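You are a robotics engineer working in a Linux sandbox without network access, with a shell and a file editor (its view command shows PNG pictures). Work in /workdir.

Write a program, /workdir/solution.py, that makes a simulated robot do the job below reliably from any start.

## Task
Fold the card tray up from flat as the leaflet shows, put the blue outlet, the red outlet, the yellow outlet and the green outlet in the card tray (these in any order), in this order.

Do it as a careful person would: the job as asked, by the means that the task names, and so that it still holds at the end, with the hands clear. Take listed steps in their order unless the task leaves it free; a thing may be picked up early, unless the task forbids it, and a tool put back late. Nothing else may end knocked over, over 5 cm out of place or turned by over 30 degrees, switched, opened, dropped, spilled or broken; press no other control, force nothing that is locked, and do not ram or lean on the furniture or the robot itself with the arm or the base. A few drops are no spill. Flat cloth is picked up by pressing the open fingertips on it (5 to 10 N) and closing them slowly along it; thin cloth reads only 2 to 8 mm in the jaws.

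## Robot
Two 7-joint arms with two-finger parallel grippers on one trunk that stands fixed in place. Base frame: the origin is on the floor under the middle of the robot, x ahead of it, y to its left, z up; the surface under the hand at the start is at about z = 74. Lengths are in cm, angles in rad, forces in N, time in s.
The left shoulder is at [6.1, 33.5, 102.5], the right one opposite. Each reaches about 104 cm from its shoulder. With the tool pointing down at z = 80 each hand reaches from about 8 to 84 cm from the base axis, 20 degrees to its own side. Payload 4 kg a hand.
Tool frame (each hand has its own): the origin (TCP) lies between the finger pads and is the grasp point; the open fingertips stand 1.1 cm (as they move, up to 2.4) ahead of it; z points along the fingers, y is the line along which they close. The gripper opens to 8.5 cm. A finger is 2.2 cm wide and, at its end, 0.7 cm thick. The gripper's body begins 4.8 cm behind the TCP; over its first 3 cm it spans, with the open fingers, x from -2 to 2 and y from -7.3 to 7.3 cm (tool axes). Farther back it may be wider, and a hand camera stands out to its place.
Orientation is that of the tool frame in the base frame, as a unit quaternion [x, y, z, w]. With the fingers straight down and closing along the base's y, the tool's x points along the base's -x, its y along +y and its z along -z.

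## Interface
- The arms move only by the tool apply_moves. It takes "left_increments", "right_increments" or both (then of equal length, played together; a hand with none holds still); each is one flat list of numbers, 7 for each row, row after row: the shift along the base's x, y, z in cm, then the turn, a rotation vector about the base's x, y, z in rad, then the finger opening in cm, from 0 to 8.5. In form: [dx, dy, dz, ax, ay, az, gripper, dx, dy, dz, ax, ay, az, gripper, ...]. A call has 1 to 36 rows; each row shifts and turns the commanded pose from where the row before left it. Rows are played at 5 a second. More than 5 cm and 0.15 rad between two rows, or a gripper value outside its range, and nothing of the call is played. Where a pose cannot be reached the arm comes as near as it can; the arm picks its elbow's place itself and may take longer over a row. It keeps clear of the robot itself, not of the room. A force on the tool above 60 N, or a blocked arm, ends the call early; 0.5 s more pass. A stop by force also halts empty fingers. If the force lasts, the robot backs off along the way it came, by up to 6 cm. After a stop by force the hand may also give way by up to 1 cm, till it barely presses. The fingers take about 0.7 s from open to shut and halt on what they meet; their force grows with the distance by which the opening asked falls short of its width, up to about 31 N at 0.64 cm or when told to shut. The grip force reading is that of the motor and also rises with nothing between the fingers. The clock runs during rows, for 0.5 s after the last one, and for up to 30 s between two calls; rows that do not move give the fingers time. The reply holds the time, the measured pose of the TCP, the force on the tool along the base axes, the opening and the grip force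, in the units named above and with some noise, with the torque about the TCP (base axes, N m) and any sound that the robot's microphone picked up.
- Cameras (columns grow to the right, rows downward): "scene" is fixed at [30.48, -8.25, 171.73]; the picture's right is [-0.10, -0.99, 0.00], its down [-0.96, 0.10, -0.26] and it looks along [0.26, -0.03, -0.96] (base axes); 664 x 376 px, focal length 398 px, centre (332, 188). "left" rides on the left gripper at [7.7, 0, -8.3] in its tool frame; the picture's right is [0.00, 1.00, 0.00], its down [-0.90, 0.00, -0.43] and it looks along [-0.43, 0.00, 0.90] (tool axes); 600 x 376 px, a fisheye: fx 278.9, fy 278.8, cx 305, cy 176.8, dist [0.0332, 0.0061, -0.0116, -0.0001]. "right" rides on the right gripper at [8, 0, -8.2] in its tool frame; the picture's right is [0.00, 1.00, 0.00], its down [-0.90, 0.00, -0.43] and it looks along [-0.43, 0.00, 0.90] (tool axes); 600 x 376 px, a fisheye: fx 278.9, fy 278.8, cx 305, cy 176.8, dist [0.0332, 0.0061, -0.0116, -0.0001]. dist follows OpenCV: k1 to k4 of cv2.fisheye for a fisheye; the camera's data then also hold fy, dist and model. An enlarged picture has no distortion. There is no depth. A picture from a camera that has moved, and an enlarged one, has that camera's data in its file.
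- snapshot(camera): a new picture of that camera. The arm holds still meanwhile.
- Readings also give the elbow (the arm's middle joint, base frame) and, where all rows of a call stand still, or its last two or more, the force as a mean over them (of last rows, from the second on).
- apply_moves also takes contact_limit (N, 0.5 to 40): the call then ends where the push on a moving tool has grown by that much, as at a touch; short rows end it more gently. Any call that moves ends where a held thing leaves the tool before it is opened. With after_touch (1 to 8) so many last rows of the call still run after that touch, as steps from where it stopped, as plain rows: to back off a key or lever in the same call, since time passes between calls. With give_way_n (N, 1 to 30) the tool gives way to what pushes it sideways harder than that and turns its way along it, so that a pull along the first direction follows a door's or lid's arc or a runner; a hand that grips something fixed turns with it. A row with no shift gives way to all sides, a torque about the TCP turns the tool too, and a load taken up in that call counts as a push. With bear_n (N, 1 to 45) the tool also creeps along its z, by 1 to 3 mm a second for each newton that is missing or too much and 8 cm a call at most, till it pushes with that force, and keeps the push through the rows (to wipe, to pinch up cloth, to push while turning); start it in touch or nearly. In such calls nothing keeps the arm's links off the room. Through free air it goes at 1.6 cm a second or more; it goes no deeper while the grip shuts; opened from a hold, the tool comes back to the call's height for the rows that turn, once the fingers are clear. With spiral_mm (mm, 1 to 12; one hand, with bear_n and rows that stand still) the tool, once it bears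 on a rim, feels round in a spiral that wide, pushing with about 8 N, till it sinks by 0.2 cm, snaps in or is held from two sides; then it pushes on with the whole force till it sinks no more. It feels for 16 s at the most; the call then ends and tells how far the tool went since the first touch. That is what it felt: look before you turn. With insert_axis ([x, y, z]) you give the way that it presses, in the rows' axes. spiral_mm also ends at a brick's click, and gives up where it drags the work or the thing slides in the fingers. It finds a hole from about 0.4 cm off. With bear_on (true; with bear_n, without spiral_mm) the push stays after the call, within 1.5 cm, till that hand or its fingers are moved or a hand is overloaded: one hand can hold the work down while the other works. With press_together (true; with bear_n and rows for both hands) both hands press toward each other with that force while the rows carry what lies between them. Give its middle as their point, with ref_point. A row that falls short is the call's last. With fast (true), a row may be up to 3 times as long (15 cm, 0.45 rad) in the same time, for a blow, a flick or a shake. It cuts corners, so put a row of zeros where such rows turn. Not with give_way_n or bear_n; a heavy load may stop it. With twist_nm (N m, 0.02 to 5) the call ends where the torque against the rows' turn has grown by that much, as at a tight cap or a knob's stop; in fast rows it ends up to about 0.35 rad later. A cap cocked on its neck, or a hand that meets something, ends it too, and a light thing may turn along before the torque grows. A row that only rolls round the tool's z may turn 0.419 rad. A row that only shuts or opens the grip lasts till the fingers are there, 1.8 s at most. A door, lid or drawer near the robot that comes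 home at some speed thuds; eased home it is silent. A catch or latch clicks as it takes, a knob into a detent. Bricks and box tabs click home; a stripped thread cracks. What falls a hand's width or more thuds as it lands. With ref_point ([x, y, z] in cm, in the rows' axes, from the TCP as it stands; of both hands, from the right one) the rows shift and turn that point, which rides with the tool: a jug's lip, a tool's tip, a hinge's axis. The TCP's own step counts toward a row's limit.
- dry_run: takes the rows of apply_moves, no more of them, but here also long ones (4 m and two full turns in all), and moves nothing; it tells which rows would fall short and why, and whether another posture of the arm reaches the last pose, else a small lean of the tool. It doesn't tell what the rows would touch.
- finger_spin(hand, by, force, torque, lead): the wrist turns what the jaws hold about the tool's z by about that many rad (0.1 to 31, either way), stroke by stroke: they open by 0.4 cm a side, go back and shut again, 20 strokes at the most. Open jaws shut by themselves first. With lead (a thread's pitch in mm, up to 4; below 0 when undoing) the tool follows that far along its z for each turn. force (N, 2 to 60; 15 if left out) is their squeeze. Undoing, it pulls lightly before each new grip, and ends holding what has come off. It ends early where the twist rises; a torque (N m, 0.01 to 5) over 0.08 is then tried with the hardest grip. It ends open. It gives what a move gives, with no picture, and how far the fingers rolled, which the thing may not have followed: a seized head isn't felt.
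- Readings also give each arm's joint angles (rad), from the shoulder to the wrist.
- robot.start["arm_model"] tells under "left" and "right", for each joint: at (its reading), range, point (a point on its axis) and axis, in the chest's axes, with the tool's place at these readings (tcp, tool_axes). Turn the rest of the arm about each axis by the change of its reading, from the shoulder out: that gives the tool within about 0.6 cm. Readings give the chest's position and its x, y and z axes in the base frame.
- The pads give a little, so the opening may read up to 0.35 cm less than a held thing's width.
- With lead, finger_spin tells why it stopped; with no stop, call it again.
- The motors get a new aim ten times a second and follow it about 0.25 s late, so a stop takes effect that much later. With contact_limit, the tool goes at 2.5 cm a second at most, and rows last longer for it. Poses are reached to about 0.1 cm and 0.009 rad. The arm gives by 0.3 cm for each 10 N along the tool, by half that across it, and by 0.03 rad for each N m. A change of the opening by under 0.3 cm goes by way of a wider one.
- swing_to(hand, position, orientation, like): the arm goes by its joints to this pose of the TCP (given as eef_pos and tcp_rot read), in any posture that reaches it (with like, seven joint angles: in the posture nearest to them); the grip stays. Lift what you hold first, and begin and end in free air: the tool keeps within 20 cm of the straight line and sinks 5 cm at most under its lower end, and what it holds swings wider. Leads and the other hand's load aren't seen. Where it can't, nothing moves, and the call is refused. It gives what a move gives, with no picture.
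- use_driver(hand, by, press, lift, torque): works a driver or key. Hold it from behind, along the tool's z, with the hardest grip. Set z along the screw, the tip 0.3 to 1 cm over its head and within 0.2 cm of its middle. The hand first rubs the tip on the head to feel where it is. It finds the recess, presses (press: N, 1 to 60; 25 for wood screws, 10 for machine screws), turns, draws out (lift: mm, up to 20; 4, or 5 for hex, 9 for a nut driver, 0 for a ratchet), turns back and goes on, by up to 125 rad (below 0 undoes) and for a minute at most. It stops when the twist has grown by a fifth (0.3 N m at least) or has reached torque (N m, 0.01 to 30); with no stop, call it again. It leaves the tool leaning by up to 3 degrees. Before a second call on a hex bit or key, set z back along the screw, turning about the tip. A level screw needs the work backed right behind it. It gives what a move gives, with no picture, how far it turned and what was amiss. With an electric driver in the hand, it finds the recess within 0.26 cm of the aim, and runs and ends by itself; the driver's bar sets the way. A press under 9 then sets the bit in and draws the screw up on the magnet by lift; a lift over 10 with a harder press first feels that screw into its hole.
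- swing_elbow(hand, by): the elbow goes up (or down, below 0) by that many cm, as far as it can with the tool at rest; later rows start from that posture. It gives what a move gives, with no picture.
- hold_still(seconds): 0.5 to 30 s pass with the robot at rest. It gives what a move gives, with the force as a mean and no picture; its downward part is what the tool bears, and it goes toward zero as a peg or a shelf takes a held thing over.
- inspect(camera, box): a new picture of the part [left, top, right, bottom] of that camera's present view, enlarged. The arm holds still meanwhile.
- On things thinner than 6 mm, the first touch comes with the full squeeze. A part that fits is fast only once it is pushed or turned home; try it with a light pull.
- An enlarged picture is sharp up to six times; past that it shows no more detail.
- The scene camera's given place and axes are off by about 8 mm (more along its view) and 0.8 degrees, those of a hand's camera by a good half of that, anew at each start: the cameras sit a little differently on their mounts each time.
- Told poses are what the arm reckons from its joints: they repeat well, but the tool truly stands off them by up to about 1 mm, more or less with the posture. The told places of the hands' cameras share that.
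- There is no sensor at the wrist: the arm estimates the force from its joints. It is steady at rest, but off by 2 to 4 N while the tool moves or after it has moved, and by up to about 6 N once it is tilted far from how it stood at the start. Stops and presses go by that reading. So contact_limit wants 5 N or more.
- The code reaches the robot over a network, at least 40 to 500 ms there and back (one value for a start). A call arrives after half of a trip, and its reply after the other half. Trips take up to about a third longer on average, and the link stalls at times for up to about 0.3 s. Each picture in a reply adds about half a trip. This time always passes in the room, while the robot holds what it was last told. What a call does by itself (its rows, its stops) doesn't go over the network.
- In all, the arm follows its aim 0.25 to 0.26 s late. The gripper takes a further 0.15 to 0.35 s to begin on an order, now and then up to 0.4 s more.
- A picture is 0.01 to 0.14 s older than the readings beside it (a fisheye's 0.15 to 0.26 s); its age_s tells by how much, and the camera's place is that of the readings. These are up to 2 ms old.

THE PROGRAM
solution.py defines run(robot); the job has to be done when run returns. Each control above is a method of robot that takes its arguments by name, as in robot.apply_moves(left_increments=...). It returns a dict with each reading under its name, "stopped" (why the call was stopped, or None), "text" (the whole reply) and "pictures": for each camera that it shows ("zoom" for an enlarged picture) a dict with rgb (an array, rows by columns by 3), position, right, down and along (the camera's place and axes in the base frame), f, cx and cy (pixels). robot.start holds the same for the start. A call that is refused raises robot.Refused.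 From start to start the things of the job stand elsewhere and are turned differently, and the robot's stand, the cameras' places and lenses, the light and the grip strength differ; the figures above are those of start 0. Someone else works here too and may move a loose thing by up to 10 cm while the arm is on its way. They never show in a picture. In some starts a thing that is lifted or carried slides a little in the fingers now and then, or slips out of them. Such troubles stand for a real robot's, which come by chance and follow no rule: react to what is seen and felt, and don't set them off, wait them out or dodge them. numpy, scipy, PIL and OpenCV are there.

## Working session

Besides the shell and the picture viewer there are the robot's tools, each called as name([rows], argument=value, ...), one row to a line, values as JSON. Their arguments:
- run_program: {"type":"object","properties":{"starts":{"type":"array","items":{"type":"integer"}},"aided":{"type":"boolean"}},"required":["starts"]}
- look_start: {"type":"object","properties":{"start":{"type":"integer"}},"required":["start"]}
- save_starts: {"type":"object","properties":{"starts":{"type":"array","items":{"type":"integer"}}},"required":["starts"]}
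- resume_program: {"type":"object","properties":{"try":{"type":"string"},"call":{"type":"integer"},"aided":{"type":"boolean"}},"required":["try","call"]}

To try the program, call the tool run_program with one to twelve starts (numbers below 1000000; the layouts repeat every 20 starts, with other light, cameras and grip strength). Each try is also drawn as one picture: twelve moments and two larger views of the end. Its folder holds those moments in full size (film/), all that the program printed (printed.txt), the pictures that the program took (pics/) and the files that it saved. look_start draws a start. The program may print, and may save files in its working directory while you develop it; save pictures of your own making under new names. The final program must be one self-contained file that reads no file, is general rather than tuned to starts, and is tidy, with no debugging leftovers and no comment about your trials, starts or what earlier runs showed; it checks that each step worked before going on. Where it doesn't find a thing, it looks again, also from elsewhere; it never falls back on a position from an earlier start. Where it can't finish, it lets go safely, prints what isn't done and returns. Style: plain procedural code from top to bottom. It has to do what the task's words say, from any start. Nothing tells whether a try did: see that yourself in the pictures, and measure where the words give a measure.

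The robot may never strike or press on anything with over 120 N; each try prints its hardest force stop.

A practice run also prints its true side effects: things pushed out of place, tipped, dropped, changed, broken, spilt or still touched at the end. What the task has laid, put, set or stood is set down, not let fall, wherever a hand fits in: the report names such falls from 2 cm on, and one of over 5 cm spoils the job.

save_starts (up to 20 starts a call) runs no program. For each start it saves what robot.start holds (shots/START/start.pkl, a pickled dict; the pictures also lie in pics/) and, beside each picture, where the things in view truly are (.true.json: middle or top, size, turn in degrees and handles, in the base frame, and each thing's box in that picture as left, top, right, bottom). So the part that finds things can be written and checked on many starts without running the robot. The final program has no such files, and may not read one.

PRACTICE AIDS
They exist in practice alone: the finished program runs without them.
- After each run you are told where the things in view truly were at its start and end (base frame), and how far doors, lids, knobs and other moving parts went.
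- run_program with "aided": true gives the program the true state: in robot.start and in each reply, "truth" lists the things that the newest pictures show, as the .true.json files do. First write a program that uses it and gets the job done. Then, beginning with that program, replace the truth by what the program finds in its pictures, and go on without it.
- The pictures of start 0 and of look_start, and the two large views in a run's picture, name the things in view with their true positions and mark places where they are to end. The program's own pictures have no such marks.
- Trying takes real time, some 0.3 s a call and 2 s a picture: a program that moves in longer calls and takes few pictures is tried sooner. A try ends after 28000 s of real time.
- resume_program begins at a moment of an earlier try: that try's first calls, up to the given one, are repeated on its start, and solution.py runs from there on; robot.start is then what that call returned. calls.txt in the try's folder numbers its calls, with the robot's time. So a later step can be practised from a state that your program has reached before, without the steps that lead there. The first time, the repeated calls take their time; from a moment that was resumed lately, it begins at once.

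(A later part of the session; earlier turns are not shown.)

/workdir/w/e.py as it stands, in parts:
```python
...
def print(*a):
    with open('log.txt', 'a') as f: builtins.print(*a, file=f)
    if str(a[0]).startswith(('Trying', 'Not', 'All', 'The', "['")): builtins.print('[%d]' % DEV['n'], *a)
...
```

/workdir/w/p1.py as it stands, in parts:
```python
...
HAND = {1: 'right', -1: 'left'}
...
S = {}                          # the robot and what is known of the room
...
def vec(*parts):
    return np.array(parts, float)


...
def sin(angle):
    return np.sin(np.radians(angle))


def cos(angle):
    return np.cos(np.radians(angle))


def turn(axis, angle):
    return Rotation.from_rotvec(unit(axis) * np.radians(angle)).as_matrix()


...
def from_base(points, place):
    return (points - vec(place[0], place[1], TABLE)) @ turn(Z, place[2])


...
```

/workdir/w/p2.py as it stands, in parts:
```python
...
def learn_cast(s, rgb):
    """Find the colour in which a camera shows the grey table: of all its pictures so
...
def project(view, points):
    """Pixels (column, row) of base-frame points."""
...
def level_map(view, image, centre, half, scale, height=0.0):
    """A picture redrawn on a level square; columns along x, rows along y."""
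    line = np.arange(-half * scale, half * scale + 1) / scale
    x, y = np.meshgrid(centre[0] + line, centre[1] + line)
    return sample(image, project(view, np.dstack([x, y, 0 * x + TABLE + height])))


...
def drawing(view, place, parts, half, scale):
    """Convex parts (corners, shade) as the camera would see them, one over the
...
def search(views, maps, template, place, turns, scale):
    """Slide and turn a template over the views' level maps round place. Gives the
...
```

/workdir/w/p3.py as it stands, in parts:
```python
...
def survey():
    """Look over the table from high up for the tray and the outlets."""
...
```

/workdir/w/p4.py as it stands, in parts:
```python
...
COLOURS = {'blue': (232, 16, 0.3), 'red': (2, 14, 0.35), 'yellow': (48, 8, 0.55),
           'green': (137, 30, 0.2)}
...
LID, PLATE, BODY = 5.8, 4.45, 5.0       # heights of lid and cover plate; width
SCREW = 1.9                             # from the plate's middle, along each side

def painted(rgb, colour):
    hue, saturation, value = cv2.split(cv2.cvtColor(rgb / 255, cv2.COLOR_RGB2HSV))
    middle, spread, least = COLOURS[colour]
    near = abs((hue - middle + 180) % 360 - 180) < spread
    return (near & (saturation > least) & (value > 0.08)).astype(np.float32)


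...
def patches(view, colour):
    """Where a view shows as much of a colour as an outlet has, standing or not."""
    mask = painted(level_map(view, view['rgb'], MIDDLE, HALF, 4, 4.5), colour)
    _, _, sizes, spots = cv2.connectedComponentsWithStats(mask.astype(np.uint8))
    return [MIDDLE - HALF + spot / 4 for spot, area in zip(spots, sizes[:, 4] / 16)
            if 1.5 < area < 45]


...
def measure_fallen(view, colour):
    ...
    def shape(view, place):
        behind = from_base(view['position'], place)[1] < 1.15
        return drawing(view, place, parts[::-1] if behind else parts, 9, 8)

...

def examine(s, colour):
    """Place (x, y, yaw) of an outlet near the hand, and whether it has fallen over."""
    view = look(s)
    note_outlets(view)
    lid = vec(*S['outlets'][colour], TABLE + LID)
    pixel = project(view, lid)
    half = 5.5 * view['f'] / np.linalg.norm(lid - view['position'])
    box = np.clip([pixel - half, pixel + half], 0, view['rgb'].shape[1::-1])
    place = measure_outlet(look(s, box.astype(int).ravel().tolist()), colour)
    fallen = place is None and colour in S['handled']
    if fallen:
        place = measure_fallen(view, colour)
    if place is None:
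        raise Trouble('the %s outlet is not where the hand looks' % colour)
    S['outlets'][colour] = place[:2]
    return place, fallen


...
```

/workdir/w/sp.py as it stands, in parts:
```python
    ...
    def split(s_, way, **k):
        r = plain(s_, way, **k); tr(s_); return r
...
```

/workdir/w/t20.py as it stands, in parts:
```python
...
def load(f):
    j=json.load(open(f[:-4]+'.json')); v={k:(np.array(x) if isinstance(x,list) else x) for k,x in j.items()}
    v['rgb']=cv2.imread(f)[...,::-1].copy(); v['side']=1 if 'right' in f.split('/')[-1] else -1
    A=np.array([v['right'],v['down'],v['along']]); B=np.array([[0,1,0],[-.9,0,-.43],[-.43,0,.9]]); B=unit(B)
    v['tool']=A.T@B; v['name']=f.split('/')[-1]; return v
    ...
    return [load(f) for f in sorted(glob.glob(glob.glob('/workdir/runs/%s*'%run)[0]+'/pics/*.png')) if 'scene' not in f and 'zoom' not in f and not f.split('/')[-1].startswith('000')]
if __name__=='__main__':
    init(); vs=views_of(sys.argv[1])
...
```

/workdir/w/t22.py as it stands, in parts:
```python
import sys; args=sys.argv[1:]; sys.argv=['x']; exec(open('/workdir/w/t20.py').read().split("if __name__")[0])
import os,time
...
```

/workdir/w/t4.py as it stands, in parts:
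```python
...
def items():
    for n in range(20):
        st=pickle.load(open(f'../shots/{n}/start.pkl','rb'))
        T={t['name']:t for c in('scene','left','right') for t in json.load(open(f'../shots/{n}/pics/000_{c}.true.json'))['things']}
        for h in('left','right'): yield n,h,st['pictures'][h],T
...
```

View /workdir/w/o.png

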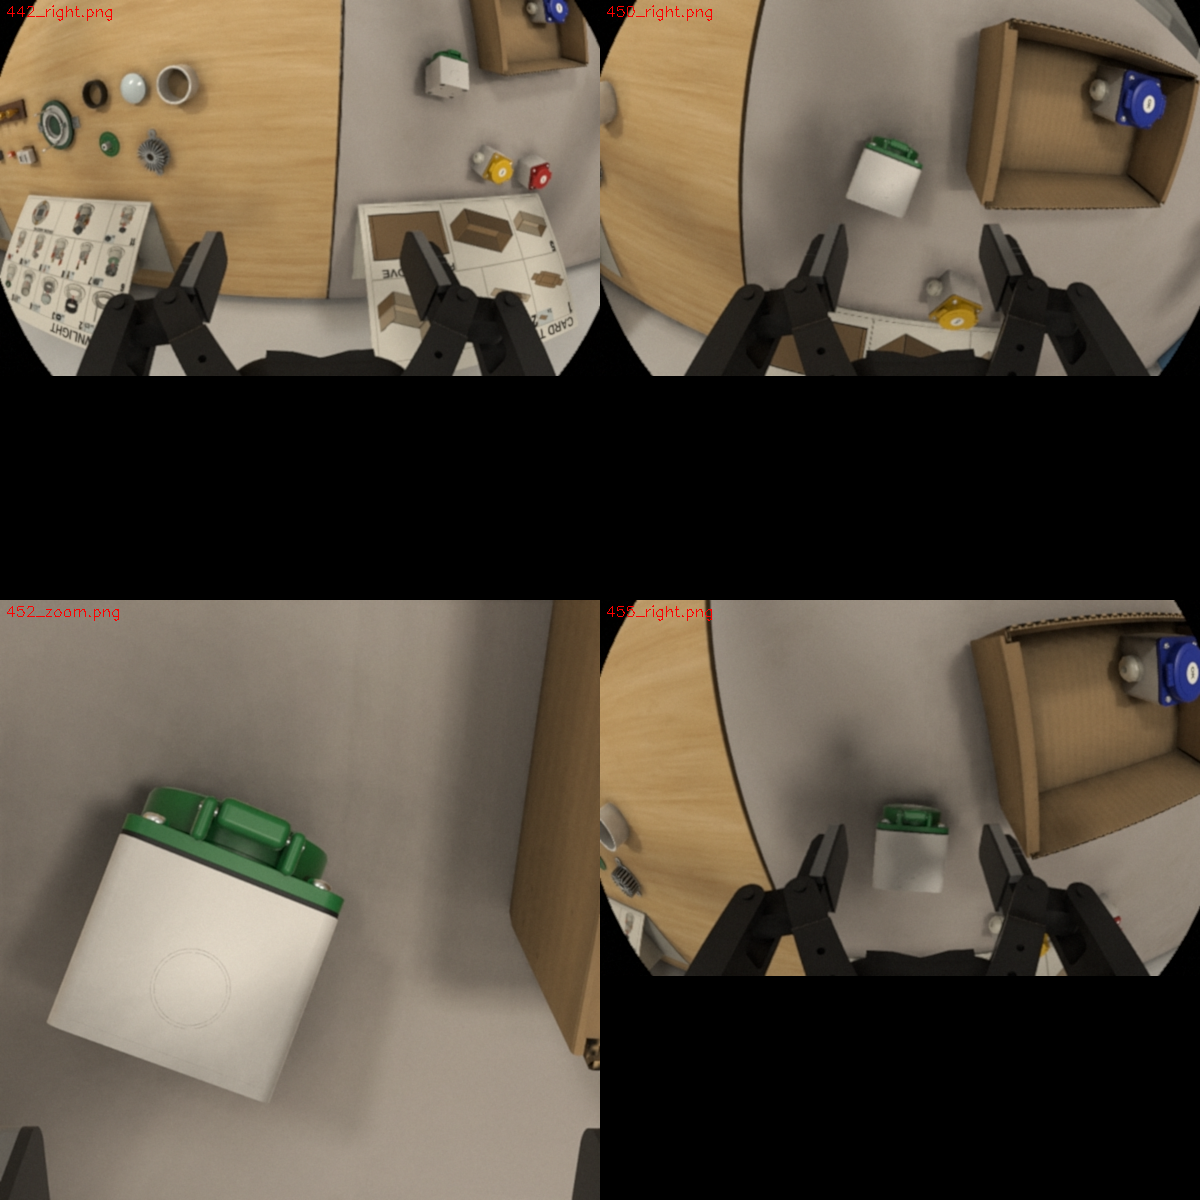

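```bash
cd /workdir/runs; for d in 04[0-6]* 050* 057*; do [ -f $d/log.txt ] && awk -v d=$d '/DROP/{drop=1} /exam/{ex=$2" "$3" "$4$5$6} /\] lower/{n++; low=$0; if ($4 ~ /^g[45]/) printf "%s:%s ", $3, (ex ~ / -1 /?"L":"R")} /STOP.*held thing/{ if (ex!="" && !drop) printf "\n   SLIP %s %s row %s\n", d, ex, $6; drop=0}' $d/log.txt; done; echo; sed -n '/^def measure_fallen/,/^# ---.*stowing/p' ../w/p4.py | head -5; python3 - <<'Q'
import pickle
D=pickle.load(open('/workdir/runs/057_start103/dev.pkl','rb'))
print([(v['n'],v['side'],v.get('model')) for v in D['views'] if 365<v['n']<412]); print([s[:2] for s in D['states']][-10:])
Q
```

```text
0.74:L 0.83:R 0.87:R 0.84:R 0.89:R 0.84:L 0.87:R 0.84:L 0.88:R 
   SLIP 040_start60 yellow 1 [71.9,-20.3,76.1] row 8
0.80:R 5.72:R 0.71:R 0.83:R 0.74:L 0.81:R 0.79:L 1.04:L 0.97:R 1.49:L 0.90:R 0.78:R 1.36:L 0.83:R 0.98:L 0.87:L 0.86:L 0.76:R 0.81:L 0.82:R 0.80:L 0.79:L 1.10:R 0.95:R 0.85:L 0.87:L 0.78:R 0.82:R 0.83:R 0.88:R 0.85:R 0.79:R 0.79:L 0.97:R 0.89:R 0.86:L 0.80:R 0.90:L 0.80:L 0.77:R 0.75:R 0.73:R 0.81:R 0.86:L 0.78:L 0.80:R 0.83:L 0.82:L 0.82:L 1.44:R 0.77:L 0.83:R 0.91:L 4.10:R 1.07:R 0.65:L 0.64:L 0.65:L 0.97:L 
   SLIP 046_start78 yellow -1 [60.3,33.6,86.3] row 6
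0.63:L 0.67:L 0.69:L 0.96:L 0.67:L 0.64:R 0.85:R 0.56:L 0.89:L 0.90:R 
   SLIP 050_start73 yellow 1 [63.8,-6.5,178.1] row 4
0.91:R 0.91:L 0.91:R 0.95:R 0.91:L 0.85:L 0.82:R 0.94:L 0.94:L 0.81:L 1.01:L 
   SLIP 057_start103 green 1 [64.7,-9.0,172.9] row 6
1.46:L 0.93:L 0.94:L 0.92:R 0.94:L 
   SLIP 057_start104 green 1 [73.6,-16.7,48.4] row 4

   SLIP 057_start104 green 1 [70.3,-16.5,29.7] row 6
0.84:R 0.93:R 0.92:L 0.86:L 0.92:R 
def measure_fallen(view, colour):
    """Place of an outlet that lies on its side with its lid toward v, from the shape
    of its coloured end in a close view and in those of the survey."""
    def prism(section, *ends):
        return np.array([(u, v, BODY / 2 + z) for u, z in section for v in ends])
[(373, 1, 'fisheye'), (375, -1, 'fisheye'), (381, 1, 'fisheye'), (383, -1, 'fisheye'), (389, 1, 'fisheye'), (391, -1, 'fisheye'), (397, 1, 'fisheye'), (399, 1, None), (402, 1, 'fisheye'), (404, 1, None), (407, 1, 'fisheye'), (409, 1, None)]
[(391, "stow('green',)"), (435, "stow('yellow',)"), (461, "stow('green',)"), (505, "stow('green',)"), (544, "stow('red',)"), (569, "stow('green',)"), (613, "stow('green',)"), (657, "stow('green',)"), (716, "stow('green',)"), (760, "stow('green',)")]
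```

```bash
cd /workdir/w; cp p4.py p4_v3.py; python3 - <<'Q'
t=open('p4.py').read()
a=t.index('def measure_fallen'); b=t.index('def examine')
new='''def fit_fallen(view, colour, tilt):
    """Lay the coloured end of an outlet that is tipped toward v on a close view and
    on those of the survey. Gives how well that agrees, and the outlet's place."""
    def prism(section, *ends):
        corners = np.array([(u, v, z) for u, v in section for z in ends])
        return corners @ tipped.T + RESTS[tilt][0] * Z

    def shape(view, place):
        towards = from_base(view['position'], place) - RESTS[tilt][0] * Z
        behind = towards @ tipped[:, 2] < 1.15
        return drawing(view, place, parts[::-1] if behind else parts, 9, 8)

    def maps(views, place, reach):
        return [painted(level_map(view, view['rgb'], place, 9 + reach, 8), colour)
                - 0.4 for view in views]

    tipped = turn(-U, tilt)
    square = list(product((-BODY / 2, BODY / 2), repeat=2))
    disc = [(1.95 * cos(a), 1.95 * sin(a)) for a in range(0, 360, 30)]
    parts = [(prism(square, -2.9, 1.15), 0), (prism(square, 1.15, 1.55), 1),
             (prism(disc, 1.55, 2.8), 1)]
    place, every = np.r_[S['outlets'][colour], 0], [view] * 2 + S['views']
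    for views, reach, turns in ((every, 5, np.arange(0, 360, 10)),
                                ([view], 2, np.arange(-14, 15, 2)),
                                ([view], 1, np.arange(-3, 4))):
        place = search(views, maps(views, place, reach), shape, place, turns, 8)[1]
    seen, drawn = maps([view], place, 0)[0] > 0, shape(view, place) > 0
    score = search(every, maps(every, place, 0), shape, place, np.zeros(1), 8)[0]
    return score, (seen & drawn).sum() / max((seen | drawn).sum(), 1), place


'''
t=t[:a]+new+t[b:]
t=t.replace("SCREW = 1.9 ", "RESTS = {53: (3.75, -0.85), 90: (2.5, 0.4), 116: (3.2, -1.4), 180: (2.9, 0)}\nSCREW = 1.9 ")
open('p4.py','w').write(t)
Q
cat > t23.py <<'Q'
import sys; args=sys.argv[1:]; sys.argv=['x']; exec(open('/workdir/w/t20.py').read().split("if __name__")[0])
import pickle,time
def cases(run):
    D=pickle.load(open(glob.glob('/workdir/runs/%s*/dev.pkl'%run)[0],'rb')); vs=D['views']
    S.update(cast=dict.fromkeys(HAND,1),pixels={s:np.zeros((0,3)) for s in HAND})
    for v in vs:
        v['rgb']=cv2.imdecode(v['rgb'],1); v.pop('card',None)
        if v.get('model')=='fisheye': learn_cast(v['side'],v['rgb'])
    for v in vs: v['rgb']=(v['rgb']/S['cast'][v['side']]).astype(np.float32)
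    surv=[]; last=False
    for i,v in enumerate(vs[:-1]):
        high=v['position'][2]>115 and abs(v['tool'][0,0]+1)<0.01
        if high: surv=(surv if last else [])+[v]
        last=high
        if vs[i+1].get('model')!='fisheye' and v.get('model')=='fisheye':
            z=vs[i+1]; best=None
            for c in COLOURS:
                t=v['truth'].get(c+' outlet')
                if t:
                    d=np.linalg.norm(project(z,vec(*t['centre']))-vec(*z['rgb'].shape[1::-1])/2)
                    if best is None or d<best[0]: best=(d,c,t)
            if best and best[2].get('tilt',0)>20: yield v,z,list(surv),best[1],best[2]
if __name__=='__main__':
  for run in args:
    k=0
    for v,z,surv,c,t in cases(run):
        k+=1
        if k>3: break
        S['mount']=v['mount']; S['views']=surv
        sp=patches(v,c); S['outlets']={c:min(sp,key=lambda p:np.linalg.norm(p-t['centre'][:2])) if sp else vec(*t['centre'][:2])}
        t0=time.time(); r={tilt:fit_fallen(v,c,tilt) for tilt in RESTS}
        print(run,v['n'],c,'tilt',t['tilt'],t['centre'],t['yaw'],len(surv),'%.1fs'%(time.time()-t0),' '.join('%d:%.0f/%.2f'%(a,x[0],x[1]) for a,x in r.items()),max(r.values(),key=lambda x:x[0])[2].round(1))
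Q
python3 t23.py 057_start103 041_start60 046_start66 046_start78 046_start80
```

```text
Traceback (most recent call last):
  File "/workdir/w/t23.py", line 26, in <module>
    for v,z,surv,c,t in cases(run):
                        ~~~~~^^^^^
  File "/workdir/w/t23.py", line 20, in cases
    d=np.linalg.norm(project(z,vec(*t['centre']))-vec(*z['rgb'].shape[1::-1])/2)
                     ~~~~~~~^^^^^^^^^^^^^^^^^^^^^
  File "<string>", line 305, in project
  File "<string>", line 297, in eye
KeyError: 'mount'
```

```bash
cd /workdir/w; cat p4.py; cat t23.py
```

```text
# ------------------------------------------------------ finding the outlets

# Hue, its spread and least saturation of each lid.
COLOURS = {'blue': (232, 16, 0.3), 'red': (2, 14, 0.35), 'yellow': (48, 8, 0.55),
           'green': (137, 30, 0.2)}
MIDDLE, HALF = vec(60, 5), 55           # the square in which outlets are sought
LID, PLATE, BODY = 5.8, 4.45, 5.0       # heights of lid and cover plate; width
RESTS = {53: (3.75, -0.85), 90: (2.5, 0.4), 116: (3.2, -1.4), 180: (2.9, 0)}
SCREW = 1.9                             # from the plate's middle, along each side


def painted(rgb, colour):
    hue, saturation, value = cv2.split(cv2.cvtColor(rgb / 255, cv2.COLOR_RGB2HSV))
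    middle, spread, least = COLOURS[colour]
    near = abs((hue - middle + 180) % 360 - 180) < spread
    return (near & (saturation > least) & (value > 0.08)).astype(np.float32)


def grid(half, scale):
    """The points of a level map as x + iy from its middle."""
    line = np.arange(-half * scale, half * scale + 1) / scale
    return line + 1j * line[:, None]


def best_lid(rgb, colour, scale):
    """The point of a level map that looks most like a lid with its white label."""
    def mean(image, zone):
        kernel = zone / zone.sum()
        return cv2.filter2D(image, -1, kernel, borderType=cv2.BORDER_CONSTANT)

    radius = abs(grid(2, scale))
    ring, label = (radius > 1.05) & (radius < 1.75), radius < 0.6
    pale = rgb.min(2) + 5
    score = (mean(painted(rgb, colour), ring) ** 2
             * (1 - mean(pale, ring) / mean(pale, label)).clip(0))
    _, top, _, spot = cv2.minMaxLoc(score)
    return top, (vec(*spot) - (len(rgb) - 1) / 2) / scale


def note_outlets(view):
    """Record the places of the outlets that stand in a view."""
    rgb = level_map(view, view['rgb'], MIDDLE, HALF, 4, LID)
    for colour in COLOURS:
        score, spot = best_lid(rgb, colour, 4)
        if score > 0.3:
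            S['outlets'][colour] = MIDDLE + spot


def patches(view, colour):
    """Where a view shows as much of a colour as an outlet has, standing or not."""
    mask = painted(level_map(view, view['rgb'], MIDDLE, HALF, 4, 4.5), colour)
    _, _, sizes, spots = cv2.connectedComponentsWithStats(mask.astype(np.uint8))
    return [MIDDLE - HALF + spot / 4 for spot, area in zip(spots, sizes[:, 4] / 16)
            if 1.5 < area < 45]


def measure_outlet(view, colour):
    """Middle of an outlet in an enlarged view, and the yaw of the axis on which its
    cable gland lies: square to the screws, and across the label's lettering."""
    image, guess = view['rgb'], S['outlets'][colour]
    score, spot = best_lid(level_map(view, image, guess, 5, 10, LID), colour, 10)
    if score < 0.45:
        return None
    points = grid(1, 40)
    pale = level_map(view, image, guess + spot, 1, 40, LID).min(2)
    white = pale > (np.percentile(pale, 10) + np.percentile(pale, 90)) / 2
    disc = cv2.convexHull(cv2.findNonZero((white & (abs(points) < 1)).astype(np.uint8)))
    centre = vec(*cv2.minEnclosingCircle(disc)[0]) / 40 - 1
    letters = points[~white & (abs(points - centre @ [1, 1j]) < 0.6)]
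    if not len(letters):
        return None
    lettering = np.angle(((letters - letters.mean()) ** 2).sum(), deg=True) / 2
    middle = guess + spot + centre
    plate = painted(level_map(view, image, middle, 4, 15, PLATE), colour)

    def fit(yaw):
        points = grid(4, 15) * np.exp(-1j * np.radians(yaw))
        x, y = abs(points.real), abs(points.imag)
        screws = np.hypot(x - SCREW, y - SCREW) < 0.3
        return ((plate - 0.5) * ((np.maximum(x, y) < BODY / 2) - 4 * screws)).sum()

    return np.r_[middle, max(lettering + np.arange(-40, 41), key=fit) + 90]


def fit_fallen(view, colour, tilt):
    """Lay the coloured end of an outlet that is tipped toward v on a close view and
    on those of the survey. Gives how well that agrees, and the outlet's place."""
    def prism(section, *ends):
        corners = np.array([(u, v, z) for u, v in section for z in ends])
        return corners @ tipped.T + RESTS[tilt][0] * Z

    def shape(view, place):
        towards = from_base(view['position'], place) - RESTS[tilt][0] * Z
        behind = towards @ tipped[:, 2] < 1.15
        return drawing(view, place, parts[::-1] if behind else parts, 9, 8)

    def maps(views, place, reach):
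        return [painted(level_map(view, view['rgb'], place, 9 + reach, 8), colour)
                - 0.4 for view in views]

    tipped = turn(-U, tilt)
    square = list(product((-BODY / 2, BODY / 2), repeat=2))
    disc = [(1.95 * cos(a), 1.95 * sin(a)) for a in range(0, 360, 30)]
    parts = [(prism(square, -2.9, 1.15), 0), (prism(square, 1.15, 1.55), 1),
             (prism(disc, 1.55, 2.8), 1)]
    place, every = np.r_[S['outlets'][colour], 0], [view] * 2 + S['views']
    for views, reach, turns in ((every, 5, np.arange(0, 360, 10)),
                                ([view], 2, np.arange(-14, 15, 2)),
                                ([view], 1, np.arange(-3, 4))):
        place = search(views, maps(views, place, reach), shape, place, turns, 8)[1]
    seen, drawn = maps([view], place, 0)[0] > 0, shape(view, place) > 0
    score = search(every, maps(every, place, 0), shape, place, np.zeros(1), 8)[0]
    return score, (seen & drawn).sum() / max((seen | drawn).sum(), 1), place


def examine(s, colour):
    """Place (x, y, yaw) of an outlet near the hand, and whether it has fallen over."""
    view = look(s)
    note_outlets(view)
    lid = vec(*S['outlets'][colour], TABLE + LID)
    pixel = project(view, lid)
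    half = 5.5 * view['f'] / np.linalg.norm(lid - view['position'])
    box = np.clip([pixel - half, pixel + half], 0, view['rgb'].shape[1::-1])
    place = measure_outlet(look(s, box.astype(int).ravel().tolist()), colour)
    fallen = place is None and colour in S['handled']
    if fallen:
        place = measure_fallen(view, colour)
    if place is None:
        raise Trouble('the %s outlet is not where the hand looks' % colour)
    S['outlets'][colour] = place[:2]
    return place, fallen


# ------------------------------------------------------ stowing the outlets

# They fit in two by two with their glands lengthwise, and there is room for the
# fingers only at their ends: so each is held by its upper part, above the gland.
SLOT = (4.3, 3.1)
WIDE = 6.6                              # opening that clears an outlet
CARRY = 9.0                             # height that clears the tray's walls


def holding(place, axes, height, grip, spot=(0, 0)):
    """Hand pose for an outlet that stands, or hangs that high, at a spot of a frame."""
    tip = vec(*spot, 4.6 + height) + 1.2 * axes[:, 2]
    return (*at(tip, axes, BODY, place)[:2], grip)


def heading(s, spot):
    """Direction from a shoulder to a spot, counted like the camera's azimuth."""
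    x, y = spot[:2] - SHOULDER[s][:2]
    return np.degrees(np.arctan2(s * y, x))


def choose_grip(place):
    """The hand, and its axes in the outlet's frame, that reach it most upright with
    the wrist off its ends and the camera short of the leaflet behind."""
    options = []
    for s, camera, lean, roll in product(HAND, (V, -V), range(-28, 29, 4), (0, -8, 8)):
        axes = turn(V, roll) @ turn(U, lean) @ tool_axes(-Z, camera)
        tcp, tool, _ = holding(place, axes, CARRY, WIDE)
        span = np.linalg.norm(tcp - WRIST * tool[:, 2] - SHOULDER[s])
        ahead = (tool @ vec(11, 0, -9.5))[0] + 3 * abs(tool[0, 1])
        if 3 < azimuth(s, tool) - heading(s, place) < 186:
            cost = (abs(lean) + 3 * abs(roll) + 0.1 * span
                    + 30 * max(span - FAR - 1, 0) + 10 * max(ahead - 9, 0))
            options.append((cost, s, axes))
    return min(options, key=lambda option: option[0])[1:]


def approach(colour, across):
    """Bring an open hand over an outlet, turned to suit it, till it is seen to stay."""
    spot = S['outlets'][colour]
    s = 1 if spot[1] < 0 else -1
    place = np.r_[spot, s * (heading(s, spot) + 75)]
    hand = None
    for _ in range(6):
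        s, axes = choose_grip(place)
        if s != hand:
            park(-s)
            rise(s, 17)
            swing(s, holding(place, axes, CARRY + 2, WIDE))
        else:
            go(s, [holding(place, axes, 5.5, WIDE)])
            settle(s)
        seen, fallen = examine(s, colour)
        twist = (seen[2] + 90 * across - place[2] + 90) % 180 - 90
        change = np.r_[seen[:2] - place[:2], twist / 10]
        place = np.r_[seen[:2], place[2] + twist]
        if s == hand and np.linalg.norm(change) < 0.8:
            return s, place, axes, fallen
        hand = s
    raise Trouble('the %s outlet does not stay in its place' % colour)


def lower(s, target):
    """Go down till a touch that lasts. Tell how far above the target that was."""
    for _ in range(4):
        before = pose(s)[0][2] - target[0][2]
        touched = go(s, [target], step=0.3, contact_limit=6)
        above = pose(s)[0][2] - target[0][2]
        if not touched or above < 1.2 or above > before - 0.4:
            break
    return above


def set_grip(s, grip):
    go(s, [(*S['aim'][s][:2], grip)] * 8)


def let_go(s):
    """Open the fingers round an outlet that stands, and draw them up past it."""
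    S['load'] = None
    settle(s)
    set_grip(s, WIDE - 0.2)
    shift(s, 6 * Z, step=1)
    rise(s, 17)


def on_tray(spot):
    """A spot of the table in the tray frame."""
    return from_base(vec(*spot, TABLE), S['tray'])[:2]


def in_tray(spot):
    return np.all(abs(on_tray(spot)) < (9.5, 6.5))


def pick_up(colour):
    """Grip an outlet along its gland, or else across it, and lift it. Gives the hand,
    its axes to the outlet, how much higher than usual it holds, and whether across."""
    for across, play in product((False, True), (1.6, 0.7)):
        s, place, axes, fallen = approach(colour, across)
        width = LID if fallen and across else BODY
        extra = 0.4 * fallen            # on its side, its gland may lie higher
        go(s, [holding(place, axes, 4.5, width + play)])
        if lower(s, holding(place, axes, extra, width + play)) < 0.6:
            break
        rise(s, 17)
    else:
        raise Trouble('the fingers do not pass down beside the %s outlet' % colour)
    S['handled'][colour] = place[:2]
    set_grip(s, 0)
    if abs(opening(s) - width) > 0.6:
        raise Trouble('the %s outlet is not squarely between the fingers' % colour)
    S['load'] = (s, holding(place, axes, extra, 0))
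    shift(s, CARRY * Z, step=1.5)
    # The pads have set the outlet square to them.
    return s, tool_axes(axes[:, 2] * [0, 1, 1], axes[:, 0] * [0, 1, 1]), extra, across


def free_spot(s, axes, colour, spots, room):
    """The first of some spots of the tray frame that has that much room from the other
    outlets and is within a hand's reach."""
    others = {**S['stowed'], **{other: on_tray(S['outlets'][other])
                                for other in S['outlets'] if other != colour}}
    for spot in map(np.array, spots):
        wrists = [vec(*spot, 5 + height) - WRIST * axes[:, 2] for height in (0, CARRY)]
        if (all(abs(spot - other).max() > room for other in others.values())
                and spare_reach(s, wrists, S['tray'][None])[0] > -1):
            return spot
    return None


def stow(colour):
    """Put an outlet in a slot, front row first so that none is carried over another.
    One that this grip or hand cannot bring there is set down behind the tray."""
    s, axes, extra, across = pick_up(colour)
    axes = max((axes, turn(Z, 180) @ axes), key=lambda axes: np.sum(
        turn(Z, S['tray'][2]) @ axes * pose(s)[1]))
    side = 1 if fingertips(s)[0] > 0 else -1
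    slots = [(u * side, v) for v in (-SLOT[1], SLOT[1]) for u in (SLOT[0], -SLOT[0])]
    spot = None if across else free_spot(s, axes, colour, slots, 4.5)
    if spot is None:
        middle = on_tray((S['tray'][0] + 15, S['tray'][1] / 5))[0]
        row = [(middle + u, 15) for u in sorted(range(-24, 25, 2), key=abs)]
        spot = free_spot(s, axes, colour, row, 9)
        if spot is None:
            raise Trouble('there is no room to set the %s outlet down' % colour)
    go(s, [holding(S['tray'], axes, extra + CARRY, 0, spot)], step=2)
    if abs(opening(s) - BODY) > 1.2:
        raise Trouble('the %s outlet is no longer in the fingers' % colour)
    if lower(s, holding(S['tray'], axes, extra + CARD - 0.9, 0, spot)) > 2.8:
        raise Trouble('the %s outlet meets something on its way down' % colour)
    let_go(s)
    S['outlets'][colour] = to_base(vec(*spot, 0), S['tray'])[:2]
    if not in_tray(S['outlets'][colour]):
        raise Trouble('the %s outlet needs a new grip' % colour)
    S['stowed'][colour] = spot
    del S['outlets'][colour]
    check_tray(s, V * np.sign(axes[1, 0]), colour)


def check_tray(s, camera, last):
    """See that the tray was in its place and holds all the outlets put in it."""
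    place = S['tray']
    view = locate_tray(s, lambda lift: at(vec(0, 0, 20 + lift) - 3 * camera,
                                          tool_axes(-Z, camera), 8.5))
    missing = [colour for colour in S['stowed']
               if not any(map(in_tray, patches(view, colour)))
               or colour == last and np.linalg.norm((S['tray'] - place)[:2]) > 1]
    for colour in missing:
        del S['stowed'][colour]
    if missing:
        raise Trouble('the %s outlet is not in its slot' % missing[0])


def stow_next(attempt):
    """Stow one more outlet: first one that has slipped, else the nearest."""
    left = [colour for colour in COLOURS if colour not in S['stowed']]
    for colour in left:
        if colour in S['handled'] and colour not in S['outlets']:
            spots = [spot for view in S['views'] for spot in patches(view, colour)]
            midway = (S['handled'][colour] + S['tray'][:2]) / 2
            spots.sort(key=lambda spot: np.linalg.norm(spot - midway))
            if spots:
                S['outlets'][colour] = spots[0]
    seen = [colour for colour in left if colour in S['outlets']]
    if not seen:
        raise Trouble('the %s outlet is nowhere to be seen' % left[0])
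    seen.sort(key=lambda colour: (colour not in S['handled'], S['outlets'][colour][0]))
    stow(seen[attempt // 2 % len(seen)])


# ------------------------------------------------------------ the whole job

def clear_hands():
    """Put back what is held, let go of the card and lift both hands."""
    if S['load']:
        s, (tcp, axes, _) = S['load']
        S['load'] = None
        settle(s)
        if opening(s) > BODY / 2:
            shift(s, max(tcp[2] + CARRY - pose(s)[0][2], 0) * Z)
            go(s, [(tcp + CARRY * Z, axes, 0)], step=2)
            lower(s, (tcp - 0.8 * Z, axes, 0))
            let_go(s)
    for s in HAND:
        settle(s)
        if pose(s)[0][2] < TABLE + 16:
            set_grip(s, min(max(opening(s) + 1.5, 3), 8.5))
            rise(s, 17)


def work_left():
    """The next step, and what is still to be done in words."""
    words = ['fold the %s %s' % (HAND[sides[0]], job) if len(sides) == 1
             else 'fold the ' + job for job, sides in jobs_left()]
    words += ['put in the %s outlet' % colour for colour in COLOURS
              if colour not in S['stowed']]
    if S['table'] is None:
        return calibrate, words
    return fold_next if jobs_left() else stow_next, words


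def begin(robot):
    S.update(robot=robot, now=robot.start, clicks=0, presses=dict.fromkeys(HAND, 0),
             load=None, tray=None, table=None, outlets={}, handled={}, stowed={},
             mount={s: np.zeros(6) for s in HAND}, cast=dict.fromkeys(HAND, 1),
             pixels={s: np.zeros((0, 3)) for s in HAND})
    S['aim'] = {s: (*pose(s), 8.5) for s in HAND}
    S['folds'] = {(part, s): 0 for part in ('wall', 'end', 'top') for s in HAND}
    S['folds'].update({('ear', s, w): 0 for s in HAND for w in HAND})


def work(lost):
    """Go through the steps. After a trouble, start afresh from a survey."""
    attempt = troubles = 0
    while work_left()[1] and attempt < 5 and troubles < 14:
        try:
            if lost:
                clear_hands()
                survey()
                if jobs_left():
                    for s in HAND:
                        withdraw(s)
                lost = False
                continue
            work_left()[0](attempt)
            attempt = 0
        except (Trouble, S['robot'].Refused) as trouble:
            print('Trying again, since', trouble)
            lost, attempt, troubles = True, attempt + 1, troubles + 1


def run(robot):
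    begin(robot)
    work(True)
    try:
        clear_hands()
        for s in HAND:
            park(s)
    except (Trouble, robot.Refused) as trouble:
        print('The hands could not be parked, since', trouble)
    print('Not done: ' + '; '.join(work_left()[1]) if work_left()[1] else 'All done.')
import sys; args=sys.argv[1:]; sys.argv=['x']; exec(open('/workdir/w/t20.py').read().split("if __name__")[0])
import pickle,time
def cases(run):
    D=pickle.load(open(glob.glob('/workdir/runs/%s*/dev.pkl'%run)[0],'rb')); vs=D['views']
    S.update(cast=dict.fromkeys(HAND,1),pixels={s:np.zeros((0,3)) for s in HAND})
    for v in vs:
        v['rgb']=cv2.imdecode(v['rgb'],1); v.pop('card',None)
        if v.get('model')=='fisheye': learn_cast(v['side'],v['rgb'])
    for v in vs: v['rgb']=(v['rgb']/S['cast'][v['side']]).astype(np.float32)
    surv=[]; last=False
    for i,v in enumerate(vs[:-1]):
        high=v['position'][2]>115 and abs(v['tool'][0,0]+1)<0.01
        if high: surv=(surv if last else [])+[v]
        last=high
        if vs[i+1].get('model')!='fisheye' and v.get('model')=='fisheye':
            z=vs[i+1]; best=None
            for c in COLOURS:
                t=v['truth'].get(c+' outlet')
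                if t:
                    d=np.linalg.norm(project(z,vec(*t['centre']))-vec(*z['rgb'].shape[1::-1])/2)
                    if best is None or d<best[0]: best=(d,c,t)
            if best and best[2].get('tilt',0)>20: yield v,z,list(surv),best[1],best[2]
if __name__=='__main__':
  for run in args:
    k=0
    for v,z,surv,c,t in cases(run):
        k+=1
        if k>3: break
        S['mount']=v['mount']; S['views']=surv
        sp=patches(v,c); S['outlets']={c:min(sp,key=lambda p:np.linalg.norm(p-t['centre'][:2])) if sp else vec(*t['centre'][:2])}
        t0=time.time(); r={tilt:fit_fallen(v,c,tilt) for tilt in RESTS}
        print(run,v['n'],c,'tilt',t['tilt'],t['centre'],t['yaw'],len(surv),'%.1fs'%(time.time()-t0),' '.join('%d:%.0f/%.2f'%(a,x[0],x[1]) for a,x in r.items()),max(r.values(),key=lambda x:x[0])[2].round(1))
```

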